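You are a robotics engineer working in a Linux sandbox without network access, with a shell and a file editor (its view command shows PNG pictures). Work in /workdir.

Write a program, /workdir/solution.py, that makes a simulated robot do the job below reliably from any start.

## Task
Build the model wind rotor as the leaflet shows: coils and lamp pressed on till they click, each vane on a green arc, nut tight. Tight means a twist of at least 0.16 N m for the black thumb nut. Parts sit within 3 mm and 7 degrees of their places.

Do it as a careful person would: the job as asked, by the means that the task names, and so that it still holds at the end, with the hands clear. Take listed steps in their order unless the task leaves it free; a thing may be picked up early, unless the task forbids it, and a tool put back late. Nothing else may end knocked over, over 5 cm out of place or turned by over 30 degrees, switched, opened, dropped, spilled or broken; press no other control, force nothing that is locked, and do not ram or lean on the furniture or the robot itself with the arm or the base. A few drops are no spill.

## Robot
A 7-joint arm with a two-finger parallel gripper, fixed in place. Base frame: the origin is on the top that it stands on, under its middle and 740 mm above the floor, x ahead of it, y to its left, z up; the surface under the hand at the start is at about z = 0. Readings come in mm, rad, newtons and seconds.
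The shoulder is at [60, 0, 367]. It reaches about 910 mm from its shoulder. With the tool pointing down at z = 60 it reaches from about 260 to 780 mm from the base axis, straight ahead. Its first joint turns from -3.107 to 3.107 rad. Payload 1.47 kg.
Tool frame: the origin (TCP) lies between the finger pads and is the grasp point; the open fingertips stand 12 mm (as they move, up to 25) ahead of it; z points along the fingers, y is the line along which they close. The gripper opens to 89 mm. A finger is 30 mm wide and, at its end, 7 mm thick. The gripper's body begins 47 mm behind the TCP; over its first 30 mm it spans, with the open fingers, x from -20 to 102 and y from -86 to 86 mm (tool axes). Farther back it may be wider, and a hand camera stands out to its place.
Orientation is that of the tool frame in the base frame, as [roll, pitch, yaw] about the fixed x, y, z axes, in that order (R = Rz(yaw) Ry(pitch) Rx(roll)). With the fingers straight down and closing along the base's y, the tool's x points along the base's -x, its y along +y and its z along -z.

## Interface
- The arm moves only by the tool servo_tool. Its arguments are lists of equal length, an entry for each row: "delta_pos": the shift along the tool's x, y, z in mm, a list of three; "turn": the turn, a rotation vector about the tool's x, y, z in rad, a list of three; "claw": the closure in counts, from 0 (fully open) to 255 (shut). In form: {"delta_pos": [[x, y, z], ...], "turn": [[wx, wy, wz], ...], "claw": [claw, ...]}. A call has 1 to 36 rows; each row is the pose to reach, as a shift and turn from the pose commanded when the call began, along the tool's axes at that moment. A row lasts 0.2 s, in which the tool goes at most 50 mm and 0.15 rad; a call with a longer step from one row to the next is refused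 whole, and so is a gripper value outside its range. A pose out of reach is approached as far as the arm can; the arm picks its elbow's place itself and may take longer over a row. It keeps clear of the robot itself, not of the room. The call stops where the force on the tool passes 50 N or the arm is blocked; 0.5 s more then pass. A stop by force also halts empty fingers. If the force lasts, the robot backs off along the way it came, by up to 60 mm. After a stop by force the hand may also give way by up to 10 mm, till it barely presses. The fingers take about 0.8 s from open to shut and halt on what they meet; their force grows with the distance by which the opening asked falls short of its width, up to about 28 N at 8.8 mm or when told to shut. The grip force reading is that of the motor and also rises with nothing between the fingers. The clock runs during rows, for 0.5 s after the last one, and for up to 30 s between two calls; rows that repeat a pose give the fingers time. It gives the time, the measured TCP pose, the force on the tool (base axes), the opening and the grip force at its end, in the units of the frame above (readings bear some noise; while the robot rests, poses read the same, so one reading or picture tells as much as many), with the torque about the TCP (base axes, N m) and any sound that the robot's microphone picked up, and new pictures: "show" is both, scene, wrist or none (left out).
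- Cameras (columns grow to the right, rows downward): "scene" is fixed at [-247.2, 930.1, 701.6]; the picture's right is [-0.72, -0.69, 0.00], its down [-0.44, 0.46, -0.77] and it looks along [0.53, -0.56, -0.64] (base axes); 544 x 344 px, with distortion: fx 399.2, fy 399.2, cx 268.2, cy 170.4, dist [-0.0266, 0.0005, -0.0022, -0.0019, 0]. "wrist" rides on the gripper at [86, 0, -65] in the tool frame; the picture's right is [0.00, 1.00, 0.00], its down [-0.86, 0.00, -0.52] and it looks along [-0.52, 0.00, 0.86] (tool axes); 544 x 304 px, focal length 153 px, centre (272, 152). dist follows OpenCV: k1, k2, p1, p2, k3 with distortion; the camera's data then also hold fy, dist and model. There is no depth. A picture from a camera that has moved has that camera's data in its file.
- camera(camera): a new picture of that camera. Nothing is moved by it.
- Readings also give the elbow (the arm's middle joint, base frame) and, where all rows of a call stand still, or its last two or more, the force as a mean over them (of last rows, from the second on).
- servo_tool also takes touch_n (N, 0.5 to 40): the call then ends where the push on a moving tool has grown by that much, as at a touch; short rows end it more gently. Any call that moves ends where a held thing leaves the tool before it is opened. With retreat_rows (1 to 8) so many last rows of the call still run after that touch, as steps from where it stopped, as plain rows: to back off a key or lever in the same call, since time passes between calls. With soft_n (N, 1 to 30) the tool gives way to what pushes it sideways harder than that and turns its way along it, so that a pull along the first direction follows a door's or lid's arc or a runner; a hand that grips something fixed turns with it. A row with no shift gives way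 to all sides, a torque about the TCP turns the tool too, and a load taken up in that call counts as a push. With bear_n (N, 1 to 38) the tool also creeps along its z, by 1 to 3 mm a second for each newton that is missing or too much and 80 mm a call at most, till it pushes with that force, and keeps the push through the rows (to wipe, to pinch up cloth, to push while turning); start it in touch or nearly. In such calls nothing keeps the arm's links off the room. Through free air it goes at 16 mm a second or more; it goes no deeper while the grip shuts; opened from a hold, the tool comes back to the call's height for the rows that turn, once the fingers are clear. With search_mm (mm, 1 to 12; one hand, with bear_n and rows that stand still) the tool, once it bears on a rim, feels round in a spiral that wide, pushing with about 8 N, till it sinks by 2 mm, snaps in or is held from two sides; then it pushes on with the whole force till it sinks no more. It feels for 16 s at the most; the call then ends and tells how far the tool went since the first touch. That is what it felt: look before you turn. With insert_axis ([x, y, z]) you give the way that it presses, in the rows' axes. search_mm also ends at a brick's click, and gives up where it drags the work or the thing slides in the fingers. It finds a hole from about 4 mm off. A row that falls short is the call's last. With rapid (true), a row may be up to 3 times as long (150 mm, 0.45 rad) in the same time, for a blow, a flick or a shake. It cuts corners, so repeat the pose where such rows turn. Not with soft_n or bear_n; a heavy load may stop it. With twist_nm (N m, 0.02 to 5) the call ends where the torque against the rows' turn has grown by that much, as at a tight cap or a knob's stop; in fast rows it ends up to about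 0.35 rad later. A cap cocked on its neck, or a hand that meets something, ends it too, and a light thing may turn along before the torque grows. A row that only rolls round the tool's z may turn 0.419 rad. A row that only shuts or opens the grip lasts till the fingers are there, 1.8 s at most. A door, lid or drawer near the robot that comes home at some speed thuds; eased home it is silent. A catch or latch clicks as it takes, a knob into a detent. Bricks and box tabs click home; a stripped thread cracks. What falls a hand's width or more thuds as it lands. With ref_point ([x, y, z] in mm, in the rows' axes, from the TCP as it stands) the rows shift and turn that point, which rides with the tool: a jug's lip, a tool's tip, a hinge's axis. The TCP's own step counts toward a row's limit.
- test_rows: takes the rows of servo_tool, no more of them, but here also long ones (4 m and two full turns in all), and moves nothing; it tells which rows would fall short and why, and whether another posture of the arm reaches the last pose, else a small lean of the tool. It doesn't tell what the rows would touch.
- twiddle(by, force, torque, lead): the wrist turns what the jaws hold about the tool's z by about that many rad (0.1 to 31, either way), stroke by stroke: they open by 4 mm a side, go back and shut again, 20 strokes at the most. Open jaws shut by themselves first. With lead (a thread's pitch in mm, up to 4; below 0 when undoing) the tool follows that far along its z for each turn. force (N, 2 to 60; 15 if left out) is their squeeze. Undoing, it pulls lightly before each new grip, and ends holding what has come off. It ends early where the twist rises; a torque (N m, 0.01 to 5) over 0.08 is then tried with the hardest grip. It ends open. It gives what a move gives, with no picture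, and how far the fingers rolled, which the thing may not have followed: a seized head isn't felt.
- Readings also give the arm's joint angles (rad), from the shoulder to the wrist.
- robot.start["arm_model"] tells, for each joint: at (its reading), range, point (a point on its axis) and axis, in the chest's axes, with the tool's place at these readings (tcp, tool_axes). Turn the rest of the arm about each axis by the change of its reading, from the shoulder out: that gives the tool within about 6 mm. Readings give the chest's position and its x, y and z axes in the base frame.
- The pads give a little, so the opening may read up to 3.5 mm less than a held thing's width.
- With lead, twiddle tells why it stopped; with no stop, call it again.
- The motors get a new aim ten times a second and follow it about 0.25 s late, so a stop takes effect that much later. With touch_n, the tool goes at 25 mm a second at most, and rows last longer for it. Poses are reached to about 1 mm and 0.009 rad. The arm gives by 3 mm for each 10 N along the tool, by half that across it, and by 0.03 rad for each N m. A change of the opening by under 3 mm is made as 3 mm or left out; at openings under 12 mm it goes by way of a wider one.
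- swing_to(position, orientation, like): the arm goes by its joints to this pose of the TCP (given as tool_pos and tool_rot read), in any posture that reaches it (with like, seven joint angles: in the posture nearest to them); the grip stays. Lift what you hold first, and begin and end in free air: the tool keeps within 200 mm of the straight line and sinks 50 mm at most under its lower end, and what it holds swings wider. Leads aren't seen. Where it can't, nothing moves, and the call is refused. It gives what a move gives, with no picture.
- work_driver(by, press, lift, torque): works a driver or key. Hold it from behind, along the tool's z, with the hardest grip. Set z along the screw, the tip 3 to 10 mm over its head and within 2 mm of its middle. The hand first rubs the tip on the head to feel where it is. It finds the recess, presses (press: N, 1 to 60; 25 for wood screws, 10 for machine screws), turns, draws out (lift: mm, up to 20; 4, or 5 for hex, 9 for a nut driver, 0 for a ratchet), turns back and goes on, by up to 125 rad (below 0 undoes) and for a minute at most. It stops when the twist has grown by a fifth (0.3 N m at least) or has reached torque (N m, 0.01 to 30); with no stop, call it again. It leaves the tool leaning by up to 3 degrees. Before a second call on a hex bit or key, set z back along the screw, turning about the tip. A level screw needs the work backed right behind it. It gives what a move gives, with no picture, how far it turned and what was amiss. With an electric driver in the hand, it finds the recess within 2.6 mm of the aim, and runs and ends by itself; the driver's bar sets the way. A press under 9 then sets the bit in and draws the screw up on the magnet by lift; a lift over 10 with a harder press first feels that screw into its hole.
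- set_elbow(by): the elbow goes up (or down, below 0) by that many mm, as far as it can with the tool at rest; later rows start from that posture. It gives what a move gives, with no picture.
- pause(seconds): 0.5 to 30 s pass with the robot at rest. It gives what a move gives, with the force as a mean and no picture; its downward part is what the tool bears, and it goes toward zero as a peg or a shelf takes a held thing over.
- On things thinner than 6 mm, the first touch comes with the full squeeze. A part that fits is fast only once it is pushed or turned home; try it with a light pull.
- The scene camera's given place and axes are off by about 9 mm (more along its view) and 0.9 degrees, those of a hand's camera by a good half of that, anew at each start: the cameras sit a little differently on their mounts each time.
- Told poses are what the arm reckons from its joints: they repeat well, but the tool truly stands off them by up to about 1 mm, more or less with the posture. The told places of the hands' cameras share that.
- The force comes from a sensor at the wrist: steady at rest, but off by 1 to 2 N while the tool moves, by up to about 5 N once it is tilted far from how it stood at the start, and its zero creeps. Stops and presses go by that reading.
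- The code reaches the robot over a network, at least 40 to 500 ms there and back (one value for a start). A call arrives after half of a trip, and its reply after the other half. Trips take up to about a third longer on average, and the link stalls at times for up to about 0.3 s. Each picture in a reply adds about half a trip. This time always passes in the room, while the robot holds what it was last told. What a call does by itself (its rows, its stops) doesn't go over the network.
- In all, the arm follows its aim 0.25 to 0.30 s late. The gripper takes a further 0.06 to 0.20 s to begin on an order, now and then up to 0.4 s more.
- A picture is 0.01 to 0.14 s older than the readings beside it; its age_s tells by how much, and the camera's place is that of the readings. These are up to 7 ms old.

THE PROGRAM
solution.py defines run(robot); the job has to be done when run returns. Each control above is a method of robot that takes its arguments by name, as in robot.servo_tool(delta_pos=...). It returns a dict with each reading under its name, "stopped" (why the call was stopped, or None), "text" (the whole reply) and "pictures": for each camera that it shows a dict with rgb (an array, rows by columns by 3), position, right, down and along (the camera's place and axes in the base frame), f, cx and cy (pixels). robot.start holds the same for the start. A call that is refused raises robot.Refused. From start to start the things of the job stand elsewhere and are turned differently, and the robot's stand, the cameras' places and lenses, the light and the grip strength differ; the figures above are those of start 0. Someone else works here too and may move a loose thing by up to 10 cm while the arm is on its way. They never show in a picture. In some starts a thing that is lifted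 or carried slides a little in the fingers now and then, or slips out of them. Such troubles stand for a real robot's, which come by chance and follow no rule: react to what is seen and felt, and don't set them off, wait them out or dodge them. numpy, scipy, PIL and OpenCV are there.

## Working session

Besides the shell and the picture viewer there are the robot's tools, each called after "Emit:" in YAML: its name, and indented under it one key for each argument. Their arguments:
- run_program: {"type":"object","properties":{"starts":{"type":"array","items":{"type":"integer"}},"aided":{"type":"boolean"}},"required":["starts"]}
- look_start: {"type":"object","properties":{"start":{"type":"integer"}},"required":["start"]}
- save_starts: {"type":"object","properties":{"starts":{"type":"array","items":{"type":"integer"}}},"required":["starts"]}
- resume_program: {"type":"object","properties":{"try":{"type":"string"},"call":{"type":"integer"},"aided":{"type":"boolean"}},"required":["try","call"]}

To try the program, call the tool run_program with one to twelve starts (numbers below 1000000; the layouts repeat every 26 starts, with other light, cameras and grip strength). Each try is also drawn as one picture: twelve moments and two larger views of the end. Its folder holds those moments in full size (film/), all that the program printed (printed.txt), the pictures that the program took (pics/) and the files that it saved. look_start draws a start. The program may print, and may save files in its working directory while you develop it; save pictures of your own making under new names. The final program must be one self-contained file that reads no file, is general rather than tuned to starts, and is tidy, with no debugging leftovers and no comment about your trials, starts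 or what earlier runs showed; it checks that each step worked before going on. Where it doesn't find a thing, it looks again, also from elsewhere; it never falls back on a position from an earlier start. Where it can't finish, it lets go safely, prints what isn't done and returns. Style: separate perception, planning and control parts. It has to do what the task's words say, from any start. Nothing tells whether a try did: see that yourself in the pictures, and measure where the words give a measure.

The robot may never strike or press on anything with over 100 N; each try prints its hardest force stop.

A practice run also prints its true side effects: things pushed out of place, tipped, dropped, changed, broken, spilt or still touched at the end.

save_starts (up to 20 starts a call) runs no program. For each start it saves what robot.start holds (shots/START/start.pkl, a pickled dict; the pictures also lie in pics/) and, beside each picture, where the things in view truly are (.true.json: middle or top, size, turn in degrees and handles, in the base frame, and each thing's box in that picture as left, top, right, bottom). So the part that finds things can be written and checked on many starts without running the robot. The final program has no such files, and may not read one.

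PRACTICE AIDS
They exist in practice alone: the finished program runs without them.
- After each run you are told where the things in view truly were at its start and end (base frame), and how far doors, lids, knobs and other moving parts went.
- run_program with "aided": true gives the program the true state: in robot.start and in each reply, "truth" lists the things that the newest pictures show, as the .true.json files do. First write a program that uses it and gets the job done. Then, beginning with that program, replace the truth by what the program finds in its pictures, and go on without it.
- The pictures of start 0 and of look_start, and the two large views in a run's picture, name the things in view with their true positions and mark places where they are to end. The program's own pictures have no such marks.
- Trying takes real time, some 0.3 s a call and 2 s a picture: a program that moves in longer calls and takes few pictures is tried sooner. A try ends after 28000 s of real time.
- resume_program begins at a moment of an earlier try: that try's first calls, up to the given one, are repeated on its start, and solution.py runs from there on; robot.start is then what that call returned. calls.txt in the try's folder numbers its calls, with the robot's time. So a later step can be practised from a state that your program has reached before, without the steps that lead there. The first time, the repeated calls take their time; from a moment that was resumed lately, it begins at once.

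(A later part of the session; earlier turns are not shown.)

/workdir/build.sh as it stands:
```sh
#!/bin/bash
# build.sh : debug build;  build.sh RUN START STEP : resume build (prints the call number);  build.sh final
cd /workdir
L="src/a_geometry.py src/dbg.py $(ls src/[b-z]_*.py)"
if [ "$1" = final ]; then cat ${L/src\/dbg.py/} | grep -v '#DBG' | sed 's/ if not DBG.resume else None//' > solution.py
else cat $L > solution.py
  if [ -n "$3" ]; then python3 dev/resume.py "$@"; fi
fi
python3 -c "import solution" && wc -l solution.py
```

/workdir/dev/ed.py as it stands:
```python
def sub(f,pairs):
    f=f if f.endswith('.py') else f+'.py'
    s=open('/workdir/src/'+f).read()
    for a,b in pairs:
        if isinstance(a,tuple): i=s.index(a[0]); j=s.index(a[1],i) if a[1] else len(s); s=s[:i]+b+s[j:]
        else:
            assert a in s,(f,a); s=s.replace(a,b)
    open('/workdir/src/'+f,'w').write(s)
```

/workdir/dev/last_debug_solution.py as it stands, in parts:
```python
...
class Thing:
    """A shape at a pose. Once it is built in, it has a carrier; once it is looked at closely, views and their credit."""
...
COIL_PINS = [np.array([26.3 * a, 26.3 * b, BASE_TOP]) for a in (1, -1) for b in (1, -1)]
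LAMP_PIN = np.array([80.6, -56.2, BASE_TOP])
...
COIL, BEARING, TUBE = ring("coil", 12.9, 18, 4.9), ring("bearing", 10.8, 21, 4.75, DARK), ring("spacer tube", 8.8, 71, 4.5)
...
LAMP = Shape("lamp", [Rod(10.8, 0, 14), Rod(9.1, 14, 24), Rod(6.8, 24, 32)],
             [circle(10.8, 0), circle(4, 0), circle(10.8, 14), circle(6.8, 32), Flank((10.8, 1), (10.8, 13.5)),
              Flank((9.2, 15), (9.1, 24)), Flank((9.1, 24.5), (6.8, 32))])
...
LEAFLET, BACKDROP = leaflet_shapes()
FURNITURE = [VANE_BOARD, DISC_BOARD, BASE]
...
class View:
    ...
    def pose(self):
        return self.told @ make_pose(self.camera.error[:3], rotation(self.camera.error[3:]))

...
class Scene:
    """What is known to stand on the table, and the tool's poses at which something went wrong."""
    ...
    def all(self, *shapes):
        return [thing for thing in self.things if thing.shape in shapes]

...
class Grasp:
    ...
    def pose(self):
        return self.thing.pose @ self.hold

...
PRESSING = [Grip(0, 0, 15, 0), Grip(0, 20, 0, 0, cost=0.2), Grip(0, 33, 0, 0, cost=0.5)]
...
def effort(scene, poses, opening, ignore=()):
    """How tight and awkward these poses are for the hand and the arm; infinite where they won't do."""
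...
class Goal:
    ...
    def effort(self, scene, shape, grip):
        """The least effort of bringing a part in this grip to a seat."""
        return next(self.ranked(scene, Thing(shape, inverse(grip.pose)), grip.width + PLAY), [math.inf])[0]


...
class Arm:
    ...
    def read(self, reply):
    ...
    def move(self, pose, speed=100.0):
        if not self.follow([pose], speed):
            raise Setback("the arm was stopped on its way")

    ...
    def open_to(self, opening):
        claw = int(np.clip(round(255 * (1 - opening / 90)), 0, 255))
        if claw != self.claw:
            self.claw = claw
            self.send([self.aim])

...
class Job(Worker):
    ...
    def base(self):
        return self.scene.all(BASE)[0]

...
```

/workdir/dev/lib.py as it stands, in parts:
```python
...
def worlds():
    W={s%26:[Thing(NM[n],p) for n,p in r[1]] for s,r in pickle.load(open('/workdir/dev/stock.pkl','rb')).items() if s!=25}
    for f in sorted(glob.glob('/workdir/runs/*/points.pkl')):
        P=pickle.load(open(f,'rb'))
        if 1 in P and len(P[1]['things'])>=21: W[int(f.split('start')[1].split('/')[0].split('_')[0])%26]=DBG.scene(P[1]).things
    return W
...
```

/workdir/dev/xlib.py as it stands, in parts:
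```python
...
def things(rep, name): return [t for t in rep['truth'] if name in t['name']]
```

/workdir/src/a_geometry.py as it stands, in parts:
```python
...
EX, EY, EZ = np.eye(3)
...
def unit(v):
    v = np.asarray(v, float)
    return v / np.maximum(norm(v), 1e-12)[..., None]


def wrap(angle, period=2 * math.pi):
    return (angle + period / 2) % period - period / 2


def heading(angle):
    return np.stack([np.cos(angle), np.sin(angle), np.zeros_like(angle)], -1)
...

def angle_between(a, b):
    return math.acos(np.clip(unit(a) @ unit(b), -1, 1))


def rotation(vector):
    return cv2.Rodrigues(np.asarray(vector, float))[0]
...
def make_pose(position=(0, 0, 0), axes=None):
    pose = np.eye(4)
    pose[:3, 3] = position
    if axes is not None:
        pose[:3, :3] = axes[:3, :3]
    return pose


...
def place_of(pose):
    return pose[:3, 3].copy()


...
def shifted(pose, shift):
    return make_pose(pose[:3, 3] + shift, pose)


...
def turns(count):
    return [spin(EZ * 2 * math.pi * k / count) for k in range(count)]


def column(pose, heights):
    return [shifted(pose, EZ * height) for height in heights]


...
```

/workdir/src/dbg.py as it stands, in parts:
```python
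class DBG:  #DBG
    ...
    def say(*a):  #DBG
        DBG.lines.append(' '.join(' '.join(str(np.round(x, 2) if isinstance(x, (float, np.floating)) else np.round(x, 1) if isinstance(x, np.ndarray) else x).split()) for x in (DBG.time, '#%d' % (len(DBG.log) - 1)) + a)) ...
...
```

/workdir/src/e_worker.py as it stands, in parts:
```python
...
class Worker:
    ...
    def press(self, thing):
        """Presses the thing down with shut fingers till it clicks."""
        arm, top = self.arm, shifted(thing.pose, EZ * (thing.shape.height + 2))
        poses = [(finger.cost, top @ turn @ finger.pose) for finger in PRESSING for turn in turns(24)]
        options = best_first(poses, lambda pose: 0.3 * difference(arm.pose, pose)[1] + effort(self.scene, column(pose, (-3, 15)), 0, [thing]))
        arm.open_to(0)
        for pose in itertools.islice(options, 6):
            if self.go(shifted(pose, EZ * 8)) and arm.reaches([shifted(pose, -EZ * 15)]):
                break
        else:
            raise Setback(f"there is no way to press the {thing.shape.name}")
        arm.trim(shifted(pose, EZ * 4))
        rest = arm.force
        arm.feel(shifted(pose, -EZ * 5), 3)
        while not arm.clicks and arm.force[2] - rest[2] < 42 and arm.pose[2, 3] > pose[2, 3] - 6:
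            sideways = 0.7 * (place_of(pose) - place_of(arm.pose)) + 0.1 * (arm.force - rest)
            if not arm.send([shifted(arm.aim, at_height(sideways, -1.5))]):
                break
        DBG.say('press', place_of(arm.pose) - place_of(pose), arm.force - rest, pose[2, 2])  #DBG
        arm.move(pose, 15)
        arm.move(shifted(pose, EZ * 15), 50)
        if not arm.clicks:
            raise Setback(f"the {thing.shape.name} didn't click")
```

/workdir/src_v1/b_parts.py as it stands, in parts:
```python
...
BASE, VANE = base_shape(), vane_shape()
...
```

```bash
cd /workdir && python3 - <<'EOF'
exec(open('/workdir/dev/ed.py').read())
sub('e_worker.py',[('''        """Presses the thing down with shut fingers till it clicks."""
        arm, top = self.arm, shifted(thing.pose, EZ * (thing.shape.height + 2))
''','''        """Presses the thing down with the fingertips till it clicks; on a coil they stand apart, either side of its bore."""
        arm, top, opening = self.arm, shifted(thing.pose, EZ * (thing.shape.height + 2)), 7 if thing.shape is COIL else 0
'''),
("effort(self.scene, column(pose, (-3, 15)), 0, [thing]))\n        arm.open_to(0)","effort(self.scene, column(pose, (-3, 15)), opening, [thing]))\n        arm.open_to(opening)"),
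("""arm.force - rest, pose[2, 2])  #DBG
        arm.move(pose, 15)
        arm.move(shifted(pose, EZ * 15), 50)
""","""arm.force - rest, pose[2, 2], arm.opening)  #DBG
        arm.move(pose, 15)
        DBG.say('unloaded', place_of(arm.pose) - place_of(pose), arm.force - rest, arm.opening)  #DBG
        arm.move(shifted(pose, EZ * 15), 12)
""")])
s=open('/workdir/src/a_geometry.py').read()
s=s.replace('''def angle_between(a, b):
    return math.acos(np.clip(unit(a) @ unit(b), -1, 1))


''','').replace('''def wrap(angle, period=2 * math.pi):
    return (angle + period / 2) % period - period / 2


''','')
open('/workdir/src/a_geometry.py','w').write(s)
s=open('/workdir/src/dbg.py').read()
s+='''def wrap(angle, period=2 * math.pi): return (angle + period / 2) % period - period / 2  #DBG
def angle_between(a, b): return math.acos(np.clip(unit(a) @ unit(b), -1, 1))  #DBG
'''
open('/workdir/src/dbg.py','w').write(s)
EOF
./build.sh; cat > dev/presses.py <<'EOF'
exec(open('/workdir/dev/lib.py').read())
for s, world in sorted(worlds().items()):
    sc = Scene(); sc.things += [Thing(t.shape, t.pose) for t in world if t.shape in FURNITURE + [LEAFLET, VANE, TUBE]]
    sc.things.append(Thing(BACKDROP, sc.all(LEAFLET)[0].pose)); base = sc.all(BASE)[0]
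    sc.things.append(Thing(LAMP, base.pose @ make_pose(LAMP_PIN))); out = []
    for pin in COIL_PINS:
        thing = Thing(COIL, base.pose @ make_pose(pin)); sc.things.append(thing)
        top = shifted(thing.pose, EZ * 20); r = []
        for op in 0, 7:
            e = sorted(f.cost + effort(sc, column(top @ turn @ f.pose, (-3, 15)), op, [thing]) for f in PRESSING for turn in turns(24))
            r.append('%d/%.1f' % (sum(x < math.inf for x in e), e[0]))
        out.append('>'.join(r))
    print(s, out)
EOF
OMP_NUM_THREADS=1 timeout 500 python3 dev/presses.py
```

```text
2612 solution.py
0 ['18/0.7>18/0.7', '12/0.7>12/0.7', '13/0.7>13/0.7', '10/1.4>10/1.3']
1 ['11/0.7>11/0.7', '18/0.7>18/0.7', '4/1.2>4/1.3', '13/0.7>13/0.7']
2 ['17/0.7>17/0.7', '8/0.9>8/0.9', '17/0.7>17/0.7', '8/0.8>8/0.9']
3 ['17/0.7>17/0.7', '8/0.9>8/0.9', '17/0.7>17/0.7', '8/0.8>8/0.9']
4 ['17/0.7>17/0.7', '17/0.7>17/0.7', '8/0.8>8/0.9', '8/0.9>8/0.9']
5 ['8/0.8>8/0.9', '17/0.7>17/0.7', '7/0.9>7/0.9', '15/0.7>15/0.7']
6 ['18/0.7>18/0.7', '16/0.7>16/0.7', '11/0.8>11/0.8', '9/0.9>9/1.0']
7 ['13/0.7>13/0.7', '3/1.4>3/1.4', '18/0.7>18/0.7', '11/0.7>11/0.7']
8 ['11/1.0>11/1.1', '15/0.7>15/0.7', '11/0.7>11/0.7', '18/0.7>18/0.7']
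9 ['13/0.7>13/0.7', '18/0.7>18/0.7', '5/1.4>5/1.3', '13/0.7>13/0.7']
10 ['14/0.7>14/0.7', '3/1.1>3/1.2', '18/0.7>18/0.7', '10/0.7>10/0.7']
11 ['16/0.7>16/0.7', '6/1.1>6/1.2', '18/0.7>18/0.7', '11/0.7>11/0.7']
12 ['16/0.7>16/0.7', '8/1.0>8/1.1', '18/0.7>18/0.7', '10/0.8>10/0.8']
13 ['4/1.1>4/1.2', '10/0.8>10/0.8', '14/0.7>14/0.7', '18/0.7>18/0.7']
14 ['17/0.7>17/0.7', '9/0.8>9/0.9', '16/0.7>16/0.7', '8/0.9>8/0.9']
15 ['18/0.7>18/0.7', '16/0.7>16/0.7', '12/0.7>12/0.7', '8/1.0>8/1.1']
16 ['2/1.5>2/1.5', '11/0.7>11/0.7', '12/0.7>12/0.7', '18/0.7>18/0.7']
17 ['12/0.7>12/0.7', '8/0.9>8/1.0', '13/0.7>13/0.7', '10/0.8>10/0.8']
18 ['17/0.7>17/0.7', '17/0.7>17/0.7', '8/0.9>8/0.9', '9/0.8>9/0.9']
19 ['17/0.7>17/0.7', '17/0.7>17/0.7', '8/0.8>8/0.9', '8/0.9>8/0.9']
20 ['10/0.7>10/0.7', '18/0.7>18/0.7', '6/1.0>6/1.1', '15/0.7>15/0.7']
21 ['10/0.8>10/0.8', '18/0.7>18/0.7', '6/0.9>6/1.0', '16/0.7>16/0.7']
22 ['18/0.7>18/0.7', '16/0.7>16/0.7', '10/0.7>10/0.7', '6/1.0>6/1.1']
23 ['17/0.7>17/0.7', '7/1.0>7/1.1', '18/0.7>18/0.7', '10/0.8>10/0.8']
24 ['18/0.7>18/0.7', '15/0.7>15/0.7', '11/0.7>11/0.7', '6/1.1>6/1.2']
25 ['18/0.7>18/0.7', '12/0.7>12/0.7', '12/0.7>12/0.7', '4/1.3>4/1.3']
```

Emit:
run_program:
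  starts: [149,150,151,152,153,154,157,158]
  aided: false

```text
start 149: the program ran to its end; ended at 1657 s after 1101 calls; force stops 0; side effects: none; picture: runs/037_start149/film.png
truly, at the start (base frame, mm): rotor base middle [308.0, -171.0, 92.0], turned -39.0 degrees; brass bearing middle [530.0, 155.0, 17.0], turned -135.0 degrees; black magnet disc middle [-1.0, -410.0, 20.0], turned -142.0 degrees; white rotor plate middle [50.0, -275.0, 15.0], turned -142.0 degrees; green rotor plate middle [143.0, -396.0, 15.0], turned -142.0 degrees; spacer tube middle [50.0, -540.0, 41.0], turned -121.0 degrees; red collar middle [488.0, 113.0, 11.0], turned -135.0 degrees; rotor vane middle [658.0, 97.0, 19.0], turned 74.0 degrees; rotor vane middle [537.0, -58.0, 24.0], turned 154.0 degrees; rotor vane middle [691.0, -2.0, 15.0], turned 105.0 degrees; rotor vane middle [417.0, 9.0, 18.0], turned -16.0 degrees; copper coil middle [484.0, 201.0, 15.0], turned 45.0 degrees; copper coil middle [373.0, 223.0, 9.0], turned 4.0 degrees; copper coil middle [383.0, 119.0, 15.0], turned 105.0 degrees; copper coil middle [303.0, 196.0, 9.0], turned -8.0 degrees; yellow signal lamp middle [340.0, -18.0, 10.0], turned 8.0 degrees
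truly, at the end (base frame, mm): rotor base middle [308.0, -171.0, 92.0], turned -39.0 degrees; black magnet disc middle [309.0, -171.0, 57.0], turned -47.0 degrees; white rotor plate middle [309.0, -170.0, 60.0], turned -138.0 degrees; green rotor plate middle [308.0, -172.0, 154.0], turned -141.0 degrees; spacer tube middle [309.0, -171.0, 106.0], turned -30.0 degrees; red collar middle [308.0, -171.0, 167.0], turned 84.0 degrees; rotor vane middle [340.0, -137.0, 100.0], turned -140.0 degrees; rotor vane middle [343.0, -202.0, 99.0], turned 134.0 degrees; rotor vane middle [275.0, -139.0, 100.0], turned 130.0 degrees; copper coil middle [305.0, -134.0, 31.0], turned -20.0 degrees; yellow signal lamp middle [336.0, -264.0, 39.0], turned 150.0 degrees; black thumb nut middle [308.0, -171.0, 179.0], turned 95.0 degrees; leaflet middle [477.0, -350.0, 133.0], turned -135.0 degrees; disc board middle [53.0, -369.0, 13.0], turned -142.0 degrees
The rotor is built.

start 150: the program ran to its end; ended at 1705 s after 1071 calls; force stops 0; side effects: none; picture: runs/037_start150/film.png
truly, at the start (base frame, mm): rotor base middle [313.0, 98.0, 92.0], turned 87.0 degrees; brass bearing middle [265.0, 485.0, 17.0], turned -90.0 degrees; black magnet disc middle [291.0, -317.0, 20.0], turned -79.0 degrees; white rotor plate middle [194.0, -210.0, 15.0], turned -79.0 degrees; green rotor plate middle [343.0, -182.0, 15.0], turned -79.0 degrees; spacer tube middle [413.0, -300.0, 41.0], turned 40.0 degrees; red collar middle [265.0, 425.0, 11.0], turned -90.0 degrees; rotor vane middle [482.0, 418.0, 18.0], turned 142.0 degrees; rotor vane middle [389.0, 407.0, 20.0], turned 148.0 degrees; rotor vane middle [375.0, 521.0, 13.0], turned -93.0 degrees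; rotor vane middle [318.0, 279.0, 19.0], turned 37.0 degrees; copper coil middle [78.0, 523.0, 9.0], turned 64.0 degrees; copper coil middle [139.0, 464.0, 9.0], turned 41.0 degrees; copper coil middle [109.0, 299.0, 9.0], turned -163.0 degrees; copper coil middle [204.0, 384.0, 15.0], turned -50.0 degrees; yellow signal lamp middle [427.0, 392.0, 17.0], turned -90.0 degrees
truly, at the end (base frame, mm): rotor base middle [313.0, 98.0, 92.0], turned 87.0 degrees; white rotor plate middle [313.0, 99.0, 60.0], turned 24.0 degrees; green rotor plate middle [313.0, 98.0, 151.0], turned -66.0 degrees; rotor vane middle [353.0, 121.0, 100.0], turned -156.0 degrees; rotor vane middle [274.0, 75.0, 100.0], turned 24.0 degrees; rotor vane middle [290.0, 138.0, 100.0], turned 114.0 degrees; yellow signal lamp middle [372.0, 175.0, 39.0], turned 110.0 degrees; black thumb nut middle [313.0, 98.0, 178.0], turned -131.0 degrees; leaflet middle [592.0, 81.0, 133.0], turned -89.0 degrees; vane board middle [314.0, 395.0, 7.0], turned -90.0 degrees
The rotor is built.

start 151: the program ran to its end; ended at 1862 s after 1205 calls; force stops 0; side effects: none; picture: runs/037_start151/film.png
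truly, at the start (base frame, mm): rotor base middle [329.0, 56.0, 92.0], turned 85.0 degrees; brass bearing middle [271.0, 499.0, 17.0], turned -122.0 degrees; black magnet disc middle [315.0, -283.0, 20.0], turned -90.0 degrees; white rotor plate middle [239.0, -160.0, 15.0], turned -90.0 degrees; green rotor plate middle [391.0, -160.0, 15.0], turned -90.0 degrees; spacer tube middle [396.0, -361.0, 35.0], turned -137.0 degrees; red collar middle [265.0, 429.0, 11.0], turned -91.0 degrees; rotor vane middle [311.0, 529.0, 20.0], turned 10.0 degrees; rotor vane middle [273.0, 311.0, 16.0], turned 109.0 degrees; rotor vane middle [403.0, 548.0, 17.0], turned 23.0 degrees; rotor vane middle [366.0, 240.0, 17.0], turned 136.0 degrees; copper coil middle [187.0, 446.0, 15.0], turned 104.0 degrees; copper coil middle [119.0, 491.0, 9.0], turned 172.0 degrees; copper coil middle [119.0, 302.0, 9.0], turned 76.0 degrees; copper coil middle [91.0, 376.0, 9.0], turned -9.0 degrees; yellow signal lamp middle [330.0, 290.0, 16.0], turned -3.0 degrees
truly, at the end (base frame, mm): rotor base middle [329.0, 56.0, 92.0], turned 85.0 degrees; white rotor plate middle [328.0, 57.0, 60.0], turned -86.0 degrees; green rotor plate middle [329.0, 56.0, 154.0], turned 0.0 degrees; spacer tube middle [328.0, 56.0, 106.0], turned -91.0 degrees; red collar middle [329.0, 57.0, 167.0], turned 86.0 degrees; rotor vane middle [283.0, 50.0, 100.0], turned -179.0 degrees; rotor vane middle [335.0, 11.0, 100.0], turned 92.0 degrees; rotor vane middle [374.0, 64.0, 100.0], turned 1.0 degrees; rotor vane middle [321.0, 103.0, 99.0], turned 94.0 degrees; copper coil middle [305.0, 85.0, 31.0], turned 164.0 degrees; yellow signal lamp middle [391.0, 131.0, 39.0], turned 75.0 degrees; black thumb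 nut middle [329.0, 56.0, 179.0], turned 77.0 degrees; leaflet middle [585.0, 90.0, 133.0], turned -90.0 degrees; disc board middle [315.0, -215.0, 13.0], turned -90.0 degrees
Setback: a part slipped out of the fingers
Setback: the vane doesn't stand in its holder
Setback: the vane doesn't stand in its holder
Setback: a part slipped out of the fingers
The rotor is built.

start 152: the program ran to its end; ended at 2096 s after 1271 calls; force stops 0; side effects: none; picture: runs/037_start152/film.png
truly, at the start (base frame, mm): rotor base middle [333.0, 110.0, 92.0], turned -1.0 degrees; brass bearing middle [281.0, 476.0, 17.0], turned 155.0 degrees; white rotor plate middle [212.0, -191.0, 15.0], turned -99.0 degrees; green rotor plate middle [363.0, -214.0, 15.0], turned -99.0 degrees; red collar middle [265.0, 425.0, 11.0], turned -90.0 degrees; rotor vane middle [324.0, 560.0, 10.0], turned -86.0 degrees; rotor vane middle [377.0, 257.0, 13.0], turned -89.0 degrees; rotor vane middle [422.0, 383.0, 21.0], turned -177.0 degrees; rotor vane middle [323.0, 334.0, 23.0], turned 80.0 degrees; copper coil middle [16.0, 488.0, 9.0], turned 17.0 degrees; copper coil middle [57.0, 412.0, 9.0], turned -86.0 degrees; copper coil middle [52.0, 322.0, 9.0], turned -157.0 degrees; copper coil middle [183.0, 380.0, 15.0], turned 58.0 degrees; yellow signal lamp middle [301.0, 306.0, 16.0], turned 95.0 degrees; black thumb nut middle [306.0, 240.0, 8.0], turned 144.0 degrees; yellow towel middle [103.0, 812.0, 22.0], its own corners [[128.0, 782.0, 1.0], [179.0, 888.0, 1.0], [36.0, 851.0, 1.0], [115.0, 741.0, 2.0]], 26% lying open
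truly, at the end (base frame, mm): rotor base middle [331.0, 109.0, 92.0], turned -2.0 degrees; white rotor plate middle [332.0, 109.0, 60.0], turned -61.0 degrees; green rotor plate middle [332.0, 109.0, 151.0], turned -62.0 degrees; red collar middle [332.0, 109.0, 165.0], turned -174.0 degrees; rotor vane middle [306.0, 147.0, 100.0], turned -61.0 degrees; rotor vane middle [294.0, 82.0, 100.0], turned 28.0 degrees; rotor vane middle [358.0, 71.0, 100.0], turned 118.0 degrees; rotor vane middle [370.0, 134.0, 100.0], turned -152.0 degrees; yellow signal lamp middle [410.0, 52.0, 39.0], turned 106.0 degrees; black thumb nut middle [331.0, 109.0, 178.0], turned -160.0 degrees; leaflet middle [585.0, 90.0, 133.0], turned -90.0 degrees; disc board middle [279.0, -257.0, 13.0], turned -99.0 degrees
Setback: the lamp didn't click
Setback: the arm was stopped on its way
Setback: a part slipped out of the fingers
Setback: a part slipped out of the fingers
Setback: a part slipped out of the fingers
The rotor is built.

start 153: the program ran to its end; ended at 1616 s after 1060 calls; force stops 0; side effects: none; picture: runs/037_start153/film.png
truly, at the start (base frame, mm): rotor base middle [340.0, 90.0, 92.0], turned -90.0 degrees; brass bearing middle [265.0, 485.0, 17.0], turned -90.0 degrees; black magnet disc middle [302.0, -320.0, 20.0], turned -81.0 degrees; white rotor plate middle [207.0, -210.0, 15.0], turned -81.0 degrees; green rotor plate middle [357.0, -186.0, 15.0], turned -81.0 degrees; spacer tube middle [423.0, -348.0, 41.0], turned 32.0 degrees; red collar middle [283.0, 545.0, 5.0], turned 23.0 degrees; rotor vane middle [385.0, 528.0, 13.0], turned -101.0 degrees; rotor vane middle [424.0, 228.0, 10.0], turned -78.0 degrees; rotor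 vane middle [411.0, 401.0, 16.0], turned 96.0 degrees; rotor vane middle [332.0, 234.0, 10.0], turned 87.0 degrees; copper coil middle [210.0, 458.0, 15.0], turned -174.0 degrees; copper coil middle [69.0, 458.0, 9.0], turned 110.0 degrees; copper coil middle [104.0, 292.0, 9.0], turned -62.0 degrees; copper coil middle [55.0, 286.0, 9.0], turned -92.0 degrees; yellow signal lamp middle [293.0, 322.0, 16.0], turned 107.0 degrees
truly, at the end (base frame, mm): rotor base middle [340.0, 90.0, 92.0], turned -90.0 degrees; white rotor plate middle [340.0, 90.0, 60.0], turned 15.0 degrees; green rotor plate middle [340.0, 90.0, 151.0], turned 16.0 degrees; spacer tube middle [340.0, 90.0, 106.0], turned 89.0 degrees; red collar middle [340.0, 90.0, 165.0], turned 143.0 degrees; rotor vane middle [383.0, 107.0, 100.0], turned 16.0 degrees; rotor vane middle [297.0, 73.0, 100.0], turned -164.0 degrees; rotor vane middle [324.0, 133.0, 100.0], turned 106.0 degrees; copper coil middle [314.0, 116.0, 31.0], turned -99.0 degrees; yellow signal lamp middle [285.0, 10.0, 39.0], turned 27.0 degrees; black thumb nut middle [340.0, 90.0, 178.0], turned 155.0 degrees; leaflet middle [591.0, 107.0, 133.0], turned -90.0 degrees; disc board middle [291.0, -252.0, 13.0], turned -81.0 degrees
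Setback: the fingers met something on their way to the collar
The rotor is built.

start 154: the program ran to its end; ended at 1592 s after 1044 calls; force stops 0; side effects: none; picture: runs/037_start154/film.png
truly, at the start (base frame, mm): rotor base middle [337.0, -115.0, 92.0], turned -49.0 degrees; brass bearing middle [566.0, 191.0, 17.0], turned -135.0 degrees; black magnet disc middle [5.0, -397.0, 20.0], turned -130.0 degrees; white rotor plate middle [25.0, -254.0, 15.0], turned -130.0 degrees; green rotor plate middle [142.0, -351.0, 15.0], turned -130.0 degrees; spacer tube middle [79.0, -481.0, 41.0], turned -130.0 degrees; red collar middle [523.0, 148.0, 11.0], turned -135.0 degrees; rotor vane middle [708.0, 126.0, 18.0], turned 88.0 degrees; rotor vane middle [489.0, -26.0, 18.0], turned -105.0 degrees; rotor vane middle [646.0, 78.0, 24.0], turned 44.0 degrees; rotor vane middle [496.0, -120.0, 10.0], turned 55.0 degrees; copper coil middle [458.0, 341.0, 9.0], turned -71.0 degrees; copper coil middle [380.0, 270.0, 9.0], turned 149.0 degrees; copper coil middle [405.0, 125.0, 15.0], turned -174.0 degrees; copper coil middle [217.0, 215.0, 9.0], turned -143.0 degrees; yellow signal lamp middle [484.0, 46.0, 16.0], turned 50.0 degrees
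truly, at the end (base frame, mm): rotor base middle [337.0, -115.0, 92.0], turned -49.0 degrees; white rotor plate middle [338.0, -115.0, 60.0], turned -20.0 degrees; green rotor plate middle [338.0, -115.0, 151.0], turned -110.0 degrees; rotor vane middle [383.0, -126.0, 100.0], turned -19.0 degrees; rotor vane middle [350.0, -70.0, 100.0], turned 70.0 degrees; rotor vane middle [293.0, -104.0, 100.0], turned -20.0 degrees; yellow signal lamp middle [348.0, -212.0, 39.0], turned 157.0 degrees; black thumb nut middle [337.0, -115.0, 178.0], turned 124.0 degrees; leaflet middle [512.0, -315.0, 133.0], turned -135.0 degrees; vane board middle [538.0, 91.0, 7.0], turned -135.0 degrees
Setback: the coil is no longer where it was
The rotor is built.

start 157: the program ran to its end; ended at 1571 s after 1075 calls; force stops 0; side effects: none; picture: runs/037_start157/film.png
truly, at the start (base frame, mm): rotor base middle [309.0, 13.0, 92.0], turned 60.0 degrees; brass bearing middle [265.0, 435.0, 17.0], turned -90.0 degrees; black magnet disc middle [301.0, -348.0, 20.0], turned -92.0 degrees; white rotor plate middle [230.0, -222.0, 15.0], turned -92.0 degrees; green rotor plate middle [382.0, -228.0, 15.0], turned -92.0 degrees; spacer tube middle [430.0, -333.0, 41.0], turned 69.0 degrees; red collar middle [265.0, 375.0, 11.0], turned -90.0 degrees; rotor vane middle [312.0, 499.0, 17.0], turned 165.0 degrees; rotor vane middle [418.0, 342.0, 16.0], turned -61.0 degrees; rotor vane middle [395.0, 490.0, 15.0], turned -64.0 degrees; rotor vane middle [272.0, 221.0, 13.0], turned -90.0 degrees; copper coil middle [39.0, 363.0, 9.0], turned 118.0 degrees; copper coil middle [207.0, 417.0, 15.0], turned -103.0 degrees; copper coil middle [178.0, 247.0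, 15.0], turned 129.0 degrees; copper coil middle [81.0, 288.0, 9.0], turned -145.0 degrees; yellow signal lamp middle [381.0, 199.0, 10.0], turned 78.0 degrees
truly, at the end (base frame, mm): rotor base middle [309.0, 13.0, 92.0], turned 60.0 degrees; white rotor plate middle [309.0, 14.0, 60.0], turned -2.0 degrees; green rotor plate middle [309.0, 14.0, 151.0], turned -92.0 degrees; rotor vane middle [356.0, 17.0, 100.0], turned 178.0 degrees; rotor vane middle [306.0, 59.0, 100.0], turned -91.0 degrees; rotor vane middle [262.0, 10.0, 100.0], turned 179.0 degrees; yellow signal lamp middle [397.0, 55.0, 39.0], turned 65.0 degrees; black thumb nut middle [309.0, 13.0, 178.0], turned 135.0 degrees; leaflet middle [590.0, 77.0, 133.0], turned -89.0 degrees; vane board middle [315.0, 345.0, 7.0], turned -90.0 degrees
Setback: the fingers missed the lamp
The rotor is built.

start 158: the program ran to its end; ended at 1682 s after 1039 calls; force stops 0; side effects: none; picture: runs/037_start158/film.png
truly, at the start (base frame, mm): rotor base middle [358.0, 15.0, 92.0], turned -92.0 degrees; brass bearing middle [265.0, 385.0, 17.0], turned -90.0 degrees; black magnet disc middle [279.0, -339.0, 20.0], turned -102.0 degrees; white rotor plate middle [230.0, -204.0, 15.0], turned -102.0 degrees; green rotor plate middle [379.0, -234.0, 15.0], turned -102.0 degrees; spacer tube middle [397.0, -385.0, 41.0], turned 75.0 degrees; red collar middle [269.0, 332.0, 11.0], turned -96.0 degrees; rotor vane middle [517.0, 339.0, 11.0], turned -64.0 degrees; rotor vane middle [389.0, 156.0, 20.0], turned -137.0 degrees; rotor vane middle [426.0, 423.0, 20.0], turned 49.0 degrees; rotor vane middle [270.0, 290.0, 16.0], turned 55.0 degrees; copper coil middle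 [180.0, 407.0, 15.0], turned -77.0 degrees; copper coil middle [103.0, 352.0, 9.0], turned -44.0 degrees; copper coil middle [179.0, 207.0, 15.0], turned 95.0 degrees; copper coil middle [79.0, 292.0, 9.0], turned -56.0 degrees; yellow signal lamp middle [405.0, 294.0, 16.0], turned 66.0 degrees
truly, at the end (base frame, mm): rotor base middle [358.0, 15.0, 92.0], turned -92.0 degrees; black magnet disc middle [358.0, 15.0, 57.0], turned 10.0 degrees; white rotor plate middle [358.0, 16.0, 60.0], turned -81.0 degrees; green rotor plate middle [358.0, 15.0, 151.0], turned -82.0 degrees; spacer tube middle [358.0, 15.0, 106.0], turned 110.0 degrees; red collar middle [358.0, 15.0, 165.0], turned -119.0 degrees; rotor vane middle [313.0, 4.0, 100.0], turned -171.0 degrees; rotor vane middle [347.0, 60.0, 100.0], turned 99.0 degrees; rotor vane middle [402.0, 27.0, 100.0], turned -172.0 degrees; rotor vane middle [369.0, -29.0, 100.0], turned 98.0 degrees; copper coil middle [333.0, 42.0, 31.0], turned 42.0 degrees; copper coil middle [385.0, 40.0, 31.0], turned 112.0 degrees; yellow signal lamp middle [299.0, -63.0, 39.0], turned -9.0 degrees; black thumb nut middle [358.0, 15.0, 178.0], turned 135.0 degrees; disc board middle [293.0, -273.0, 13.0], turned -102.0 degrees
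The rotor is built.
```

```bash
cd /workdir
for s in 149 151; do echo == $s; sed -n '/===== 14/,$p' runs/037_start$s/say.txt | cut -c1-200 | grep -v -E "refit|track"; done; grep -h unloaded runs/037*/say.txt | cut -d' ' -f3- | cut -c1-70 | awk '{print}' | head -42
```

```text
== 149
1302.3 #121 ===== 14 green plate
1311.4 #123 inspect green plate -> green plate 0.8 [ 142.8 -394.5 15. ] [0.2 0.1 0. ] level 
1316.6 #124 pre 0.83  [-1.3 0.3 -0. 2.5 0. 0.3 0.3] cost 0.0 0.0
1323.4 #124 gripped 28.0 [ 0. -0.3 -0.4] [-0.8 0.3 1.6]
1332.6 #125 load [68, 68, 0, 0] [ 0.6 -0. 0.2] [-0.4 0. -0.7] 
1337.7 #125 sink 10.1 False [-0.1 -0.5 41.1] [-0.3 0.2 -0.7]
1346.0 #125 > ['the tool went since the first touch: [-0.1, -1.1, -23.2]', 'stopped in row 2: it sank and bears again, or is held from two sides; the commanded pose is now the measured one']
1346.0 #125 search [-0.7 -2. 4.5] [-0.4 0.6 0.7]
1347.2 #125 sink -2 False [ 0. -0. 4.5] [-0.4 0.3 0.3]
1348.6 #125 sink -2 False [0.3 0.1 4.1] [-0.5 0.6 1.4]
1352.9 #125 > ['the tool went since the first touch: [-0.1, 0.8, 0.2]', 'stopped in row 2: it sank and bears again, or is held from two sides; the commanded pose is now the measured one']
1354.0 #126 load [64, 64, 0, 0] [-0.1 -0.2 0.1] [ 0.4 -1. 0.1] 
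1358.9 #126 sink -2 False [0.3 0.1 7.5] [-0.2 1.2 -0.8]
1360.5 #126 sink -2 False [0.1 0.1 4.8] [-0.3 0.9 0.2]
1364.2 #126 sink -2 False [ 0.1 -0.1 6.2] [-0.1 1. -1. ]
1365.7 #126 sink -2 False [ 0. -0.1 4.8] [-0.3 0.9 0.2]
1369.0 #126 sink -2 False [ 0.2 -0. 10. ] [-0.2 0.8 -0.9]
1370.8 #126 sink -2 False [0.1 0.1 4.9] [-0.6 1. 0.4]
1375.6 #126 sink -2 False [ 0.2 -0. 12.3] [-0.3 0.8 -1. ]
1377.7 #126 sink -2 False [0.2 0. 4.9] [-0.9 1.1 0.5]
1380.8 #126 sink -2 False [ 0.1 0.1 10.5] [-0.1 0.5 -1.4]
1382.9 #126 sink -2 False [-0.1 0.3 4. ] [-0.3 0.9 -1. ]
1389.8 #126 > ['the tool went since the first touch: [0.5, 0.9, -0.1]', 'stopped in row 2: it sank and bears again, or is held from two sides; the commanded pose is now the measured one']
1400.3 #128 review 0.54 [-0.4 -1.3 1.1] -2.16 
1400.3 #128 ===== 15 collar
1416.5 #130 inspect collar -> collar 0.78 [488. 114.2 10.5] [0.8 0.9 0. ] level 
1421.0 #131 pre 0.83  [ 0.3 0.4 0. 2.3 -0. 0.4 -0.8] cost 0.0 0.0
1428.9 #131 gripped 21.3 [-0.3 0.2 0.3] [-0.4 0.1 0.2]
1438.1 #132 load [63, 63, 0, 0] [0. 0. 0.] [ 0. -0. 0.] 
1443.3 #132 sink -1.5 False [ 0.2 -0.6 2.3] [-0.2 0. 0.5]
1453.8 #134 review 0.73 [-0.5 0.2 1.8] 0.0 
1453.8 #134 ===== 16 thumb nut
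1462.1 #136 inspect thumb nut -> thumb nut 0.67 [479.7 61.6 13.5] [ 0.1 -0.1 0. ] level 
1466.2 #137 pre 0.62  [ 0.2 0.4 -0. 2.4 0. 0.4 0.7] cost 0.0 0.0
1473.9 #137 gripped 29.7 [-0.2 -0.2 -0.8] [0. 0.2 0.3]
1481.6 #138 load [55, 55, 0, 0] [-0. -0. 0.] [-0. 0. 0.] 
1489.4 #138 sink 6.5 False [-0.2 0. 8.2] [-0.6 0.3 0.2]
1496.5 #138 started [-0.4 0.1 7.3] 7.3 [-1.3 0.7 -0.4] 1.78
1554.5 #138 > ['fingers rolled: 13.003', 'strokes: 6']
1554.5 #138 twiddled 4.71 [ 307.8 -171. 173.8] [ 0.1 0.2 -0.1] 44.5
1606.1 #138 > ['fingers rolled: 13.003', 'strokes: 5']
1606.1 #138 twiddled 2.13 [ 307.4 -170.7 171.6] [-0.3 0.1 -0.1] 44.0
1653.6 #138 > ['fingers rolled: 3.56', 'strokes: 5', 'stopped: the twist at the wrist rose to the torque asked for']
1653.6 #138 twiddled 1.42 [ 307.7 -170.3 171.2] [ 0.1 0.2 -0.1] 43.1
1655.3 #138 ===== 17 end
1657.0 #138 ===== 17 end
== 151
1471.5 #136 ===== 14 green plate
1481.1 #138 inspect green plate -> green plate 0.79 [ 390.8 -159.6 15. ] [0. 0. 0.] level 
1487.2 #139 pre 0.82  [-0.4 0.3 0. 2.5 -0.1 0.5 -0.3] cost 0.33 0.33
1494.7 #139 gripped 28.0 [ 0.7 -0.2 0.2] [ 0.1 -0.3 0.3]
1499.1 #139 > ['stopped: the held thing left the tool; the commanded pose is now the measured one']
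1499.1 #139 SETBACK a part slipped out of the fingers
1521.8 #144 candidates [404 -89 25]U 0.79 [404 -89 15]U 0.41 [404 -89 15]U 0.41 [342 -87 15]U 0.21
1542.0 #146 inspect green plate -> green plate 0.78 [404. -89.3 25.4] [ 0.3 0.1 -0.1]  
1547.6 #147 pre 0.79  [-0.3 0.2 -0. 2.6 0.3 0.4 0.7] cost 0.01 0.0
1554.2 #147 gripped 26.8 [ 0.8 -0.4 0.5] [-0.1 -0.3 0.1]
1563.0 #148 load [74, 74, 0, 0] [ 0.4 -0.3 -0.1] [ 0.1 0. -0.2] 
1568.5 #148 sink 10.1 False [ 0.4 -0.1 41.6] [ 0.4 -1. -0.4]
1576.9 #148 > ['the tool went since the first touch: [1.1, -0.9, -25.6]', 'stopped in row 2: it sank and bears again, or is held from two sides; the commanded pose is now the measured one']
1576.9 #148 search [ 2.1 -0.4 2.1] [-0.2 -0.5 0.4]
1578.1 #148 sink -2 False [ 0.2 -0. 2.1] [-0.3 -0.4 0.4]
1579.4 #148 sink -2 False [ 0.3 -0. 2.1] [-0.4 -0.4 0.4]
1589.5 #150 review 0.49 [1. 0.2 2.3] -1.02 
1589.5 #150 ===== 15 collar
1601.0 #152 inspect collar -> collar 0.77 [265.3 429.3 10.5] [-0. -0.3 -0. ] level 
1604.5 #153 pre 0.73  [ 1.1 0.5 -0. 2.2 0. 0.4 -0.5] cost 0.0 0.0
1613.1 #153 gripped 22.0 [-0.3 0.2 -0.1] [-0.2 -0.1 0. ]
1621.8 #154 load [72, 72, 0, 0] [0. 0. 0.] [-0. 0. 0.] 
1627.5 #154 sink -1.5 False [ 0.8 -0.1 9.4] [-0.3 -0.2 0.2]
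1632.2 #154 > ['the tool went since the first touch: [-1.5, 0.0, -7.7]', 'stopped in row 2: it sank and bears again, or is held from two sides; the commanded pose is now the measured one']
1632.2 #154 search [-0.3 -0. 1.6] [0.9 0.1 1. ]
1643.7 #156 review 0.73 [-0.4 -0.2 2.1] 0.0 
1643.7 #156 ===== 16 thumb nut
1652.0 #158 inspect thumb nut -> thumb nut 0.65 [239.8 366.5 13.5] [-0.4 0. 0. ] level 
1657.2 #159 pre 0.62  [ 1.1 0.3 0. 2.5 -0. 0.3 -0.4] cost 0.0 0.0
1664.7 #159 gripped 30.0 [ 0.4 -0.1 0. ] [-0.4 -0.2 0.5]
1672.7 #160 load [43, 43, 0, 0] [ 0. -0. -0.] [ 0. -0. -0.] 
1684.3 #160 sink 6.5 False [ 0.5 0.3 13.4] [-0.4 0. -0.2]
1702.0 #160 > ['the tool went since the first touch: [0.3, 0.3, -0.7]']
1702.0 #160 search [-0.2 -0.1 7.6] [-9.1 -7.7 9.6]
1709.5 #160 started [ 0.2 -1.2 6.5] 6.52 [-0.2 -0.6 0.1] 1.7
1769.8 #160 > ['fingers rolled: 13.003', 'strokes: 5']
1769.8 #160 twiddled 3.93 [328.6 55.8 174.8] [-0.3 -0.3 -0.2] 44.8
1821.7 #160 > ['fingers rolled: 13.003', 'strokes: 5']
1821.7 #160 twiddled 1.34 [328.6 56.2 170.7] [-0.4 -0.2 -0.1] 45.2
1857.8 #160 > ['fingers rolled: 3.543', 'strokes: 4', 'stopped: the twist at the wrist rose to the torque asked for']
1857.8 #160 twiddled 0.64 [328.4 56.3 169.1] [-0.2 -0.2 -0.2] 44.0
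1859.6 #160 ===== 17 end
1861.9 #160 ===== 17 end
unloaded [ 0.3 -0.7 -0.6] [ 0.3 -0.3 -0.1] 0.0
unloaded [-0.4 0.2 -1.1] [-0.3 0. -0.1] 5.9
unloaded [ 0. 1.1 -0.7] [-0.1 0. -0.2] 6.7
unloaded [-0.6 -0.1 -0.7] [ 0. -0.1 -0.1] 7.3
unloaded [ 0.5 -1.1 -0.8] [-0.1 0. -0.4] 6.7
unloaded [0.3 0. 0.4] [ 0.3 -0.1 0.1] 0.0
unloaded [ 0. -1.1 -0.9] [ 0. 0.2 -0.2] 6.8
unloaded [ 0. 1.2 -0.7] [-0.2 -0.1 -0.2] 6.8
unloaded [-0.6 0.1 -0.9] [ 0.1 0.1 -0.3] 6.4
unloaded [-0.8 -0.7 -0.4] [0.3 0.4 0.3] 7.5
unloaded [-0.5 0.1 -0.5] [-0.1 0.3 0. ] 0.0
unloaded [ 0. -0.2 -0.7] [-0.1 0. -0.2] 7.2
unloaded [-1. -0.5 -0.8] [ 0. -0.1 0.1] 7.6
unloaded [-0.4 -0.1 -0.8] [-0.1 -0.1 0.2] 6.0
unloaded [-0.9 0.9 -0.8] [0. 0.2 0.1] 6.0
unloaded [-0.4 0.2 -0.1] [ 0. 0.4 -0.2] 0.0
unloaded [-1.3 -0.4 -0.9] [ 0. 0. -0.3] 0.0
unloaded [-0.1 -0.4 -0.6] [-0.1 0.2 0.1] 6.8
unloaded [-0.6 -0.3 -0.7] [-0.2 -0.1 0. ] 6.8
unloaded [-0.2 -0.2 -0.7] [ 0. -0.3 -0.2] 6.0
unloaded [-0.7 0.4 -0.5] [ 0.1 -0.4 -0.1] 6.8
unloaded [-0.9 -0.2 -0.9] [0. 0.1 0.2] 0.0
unloaded [ 0.2 0.2 -0.9] [ 0.2 -0.1 0. ] 6.8
unloaded [-0. -0.4 -0.3] [-0.5 0.2 -0.2] 6.8
unloaded [-0.3 -0.6 -0.8] [-0.1 -0.6 -0.6] 6.8
unloaded [-0.1 -0.9 -0.9] [ 0.2 0. -0.1] 6.0
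unloaded [-1.1 1.2 -0.7] [-0.2 0. 0. ] 0.0
unloaded [-0. -0.3 -0.9] [0.4 0. 0.2] 7.2
unloaded [-0.5 -0.1 -0.7] [-0.1 -0.3 0.1] 6.7
unloaded [-0.3 -0.6 -0. ] [ 0.2 -0.1 0. ] 6.1
unloaded [ 0.5 -0.1 -0.7] [0.1 0.1 0.1] 7.5
unloaded [ 0.2 0.6 -0.6] [-0.3 -0.1 -0.3] 0.0
unloaded [-0.3 -1.1 -0.7] [ 0.1 0. -0.2] 5.9
unloaded [-0.5 0.2 -0.6] [-0.1 0.1 0.1] 7.3
unloaded [-0. 0.1 0.5] [-0.1 0.1 -0.4] 6.6
unloaded [-0.9 -0.1 -0.5] [0.1 0.1 0.2] 7.3
unloaded [-0.5 0.3 -0.7] [-0.2 -0.9 -0.6] 0.0
unloaded [-0.9 -0. -0.5] [-0.1 0.3 -0.2] 6.9
unloaded [ 1. -0.8 -0.4] [-0.3 0.2 0.3] 6.0
unloaded [ 0.2 0.2 -0.6] [-0.6 0.2 0. ] 6.9
unloaded [-0.9 0.2 -0.4] [-0.5 -0.1 -0.1] 6.0
```

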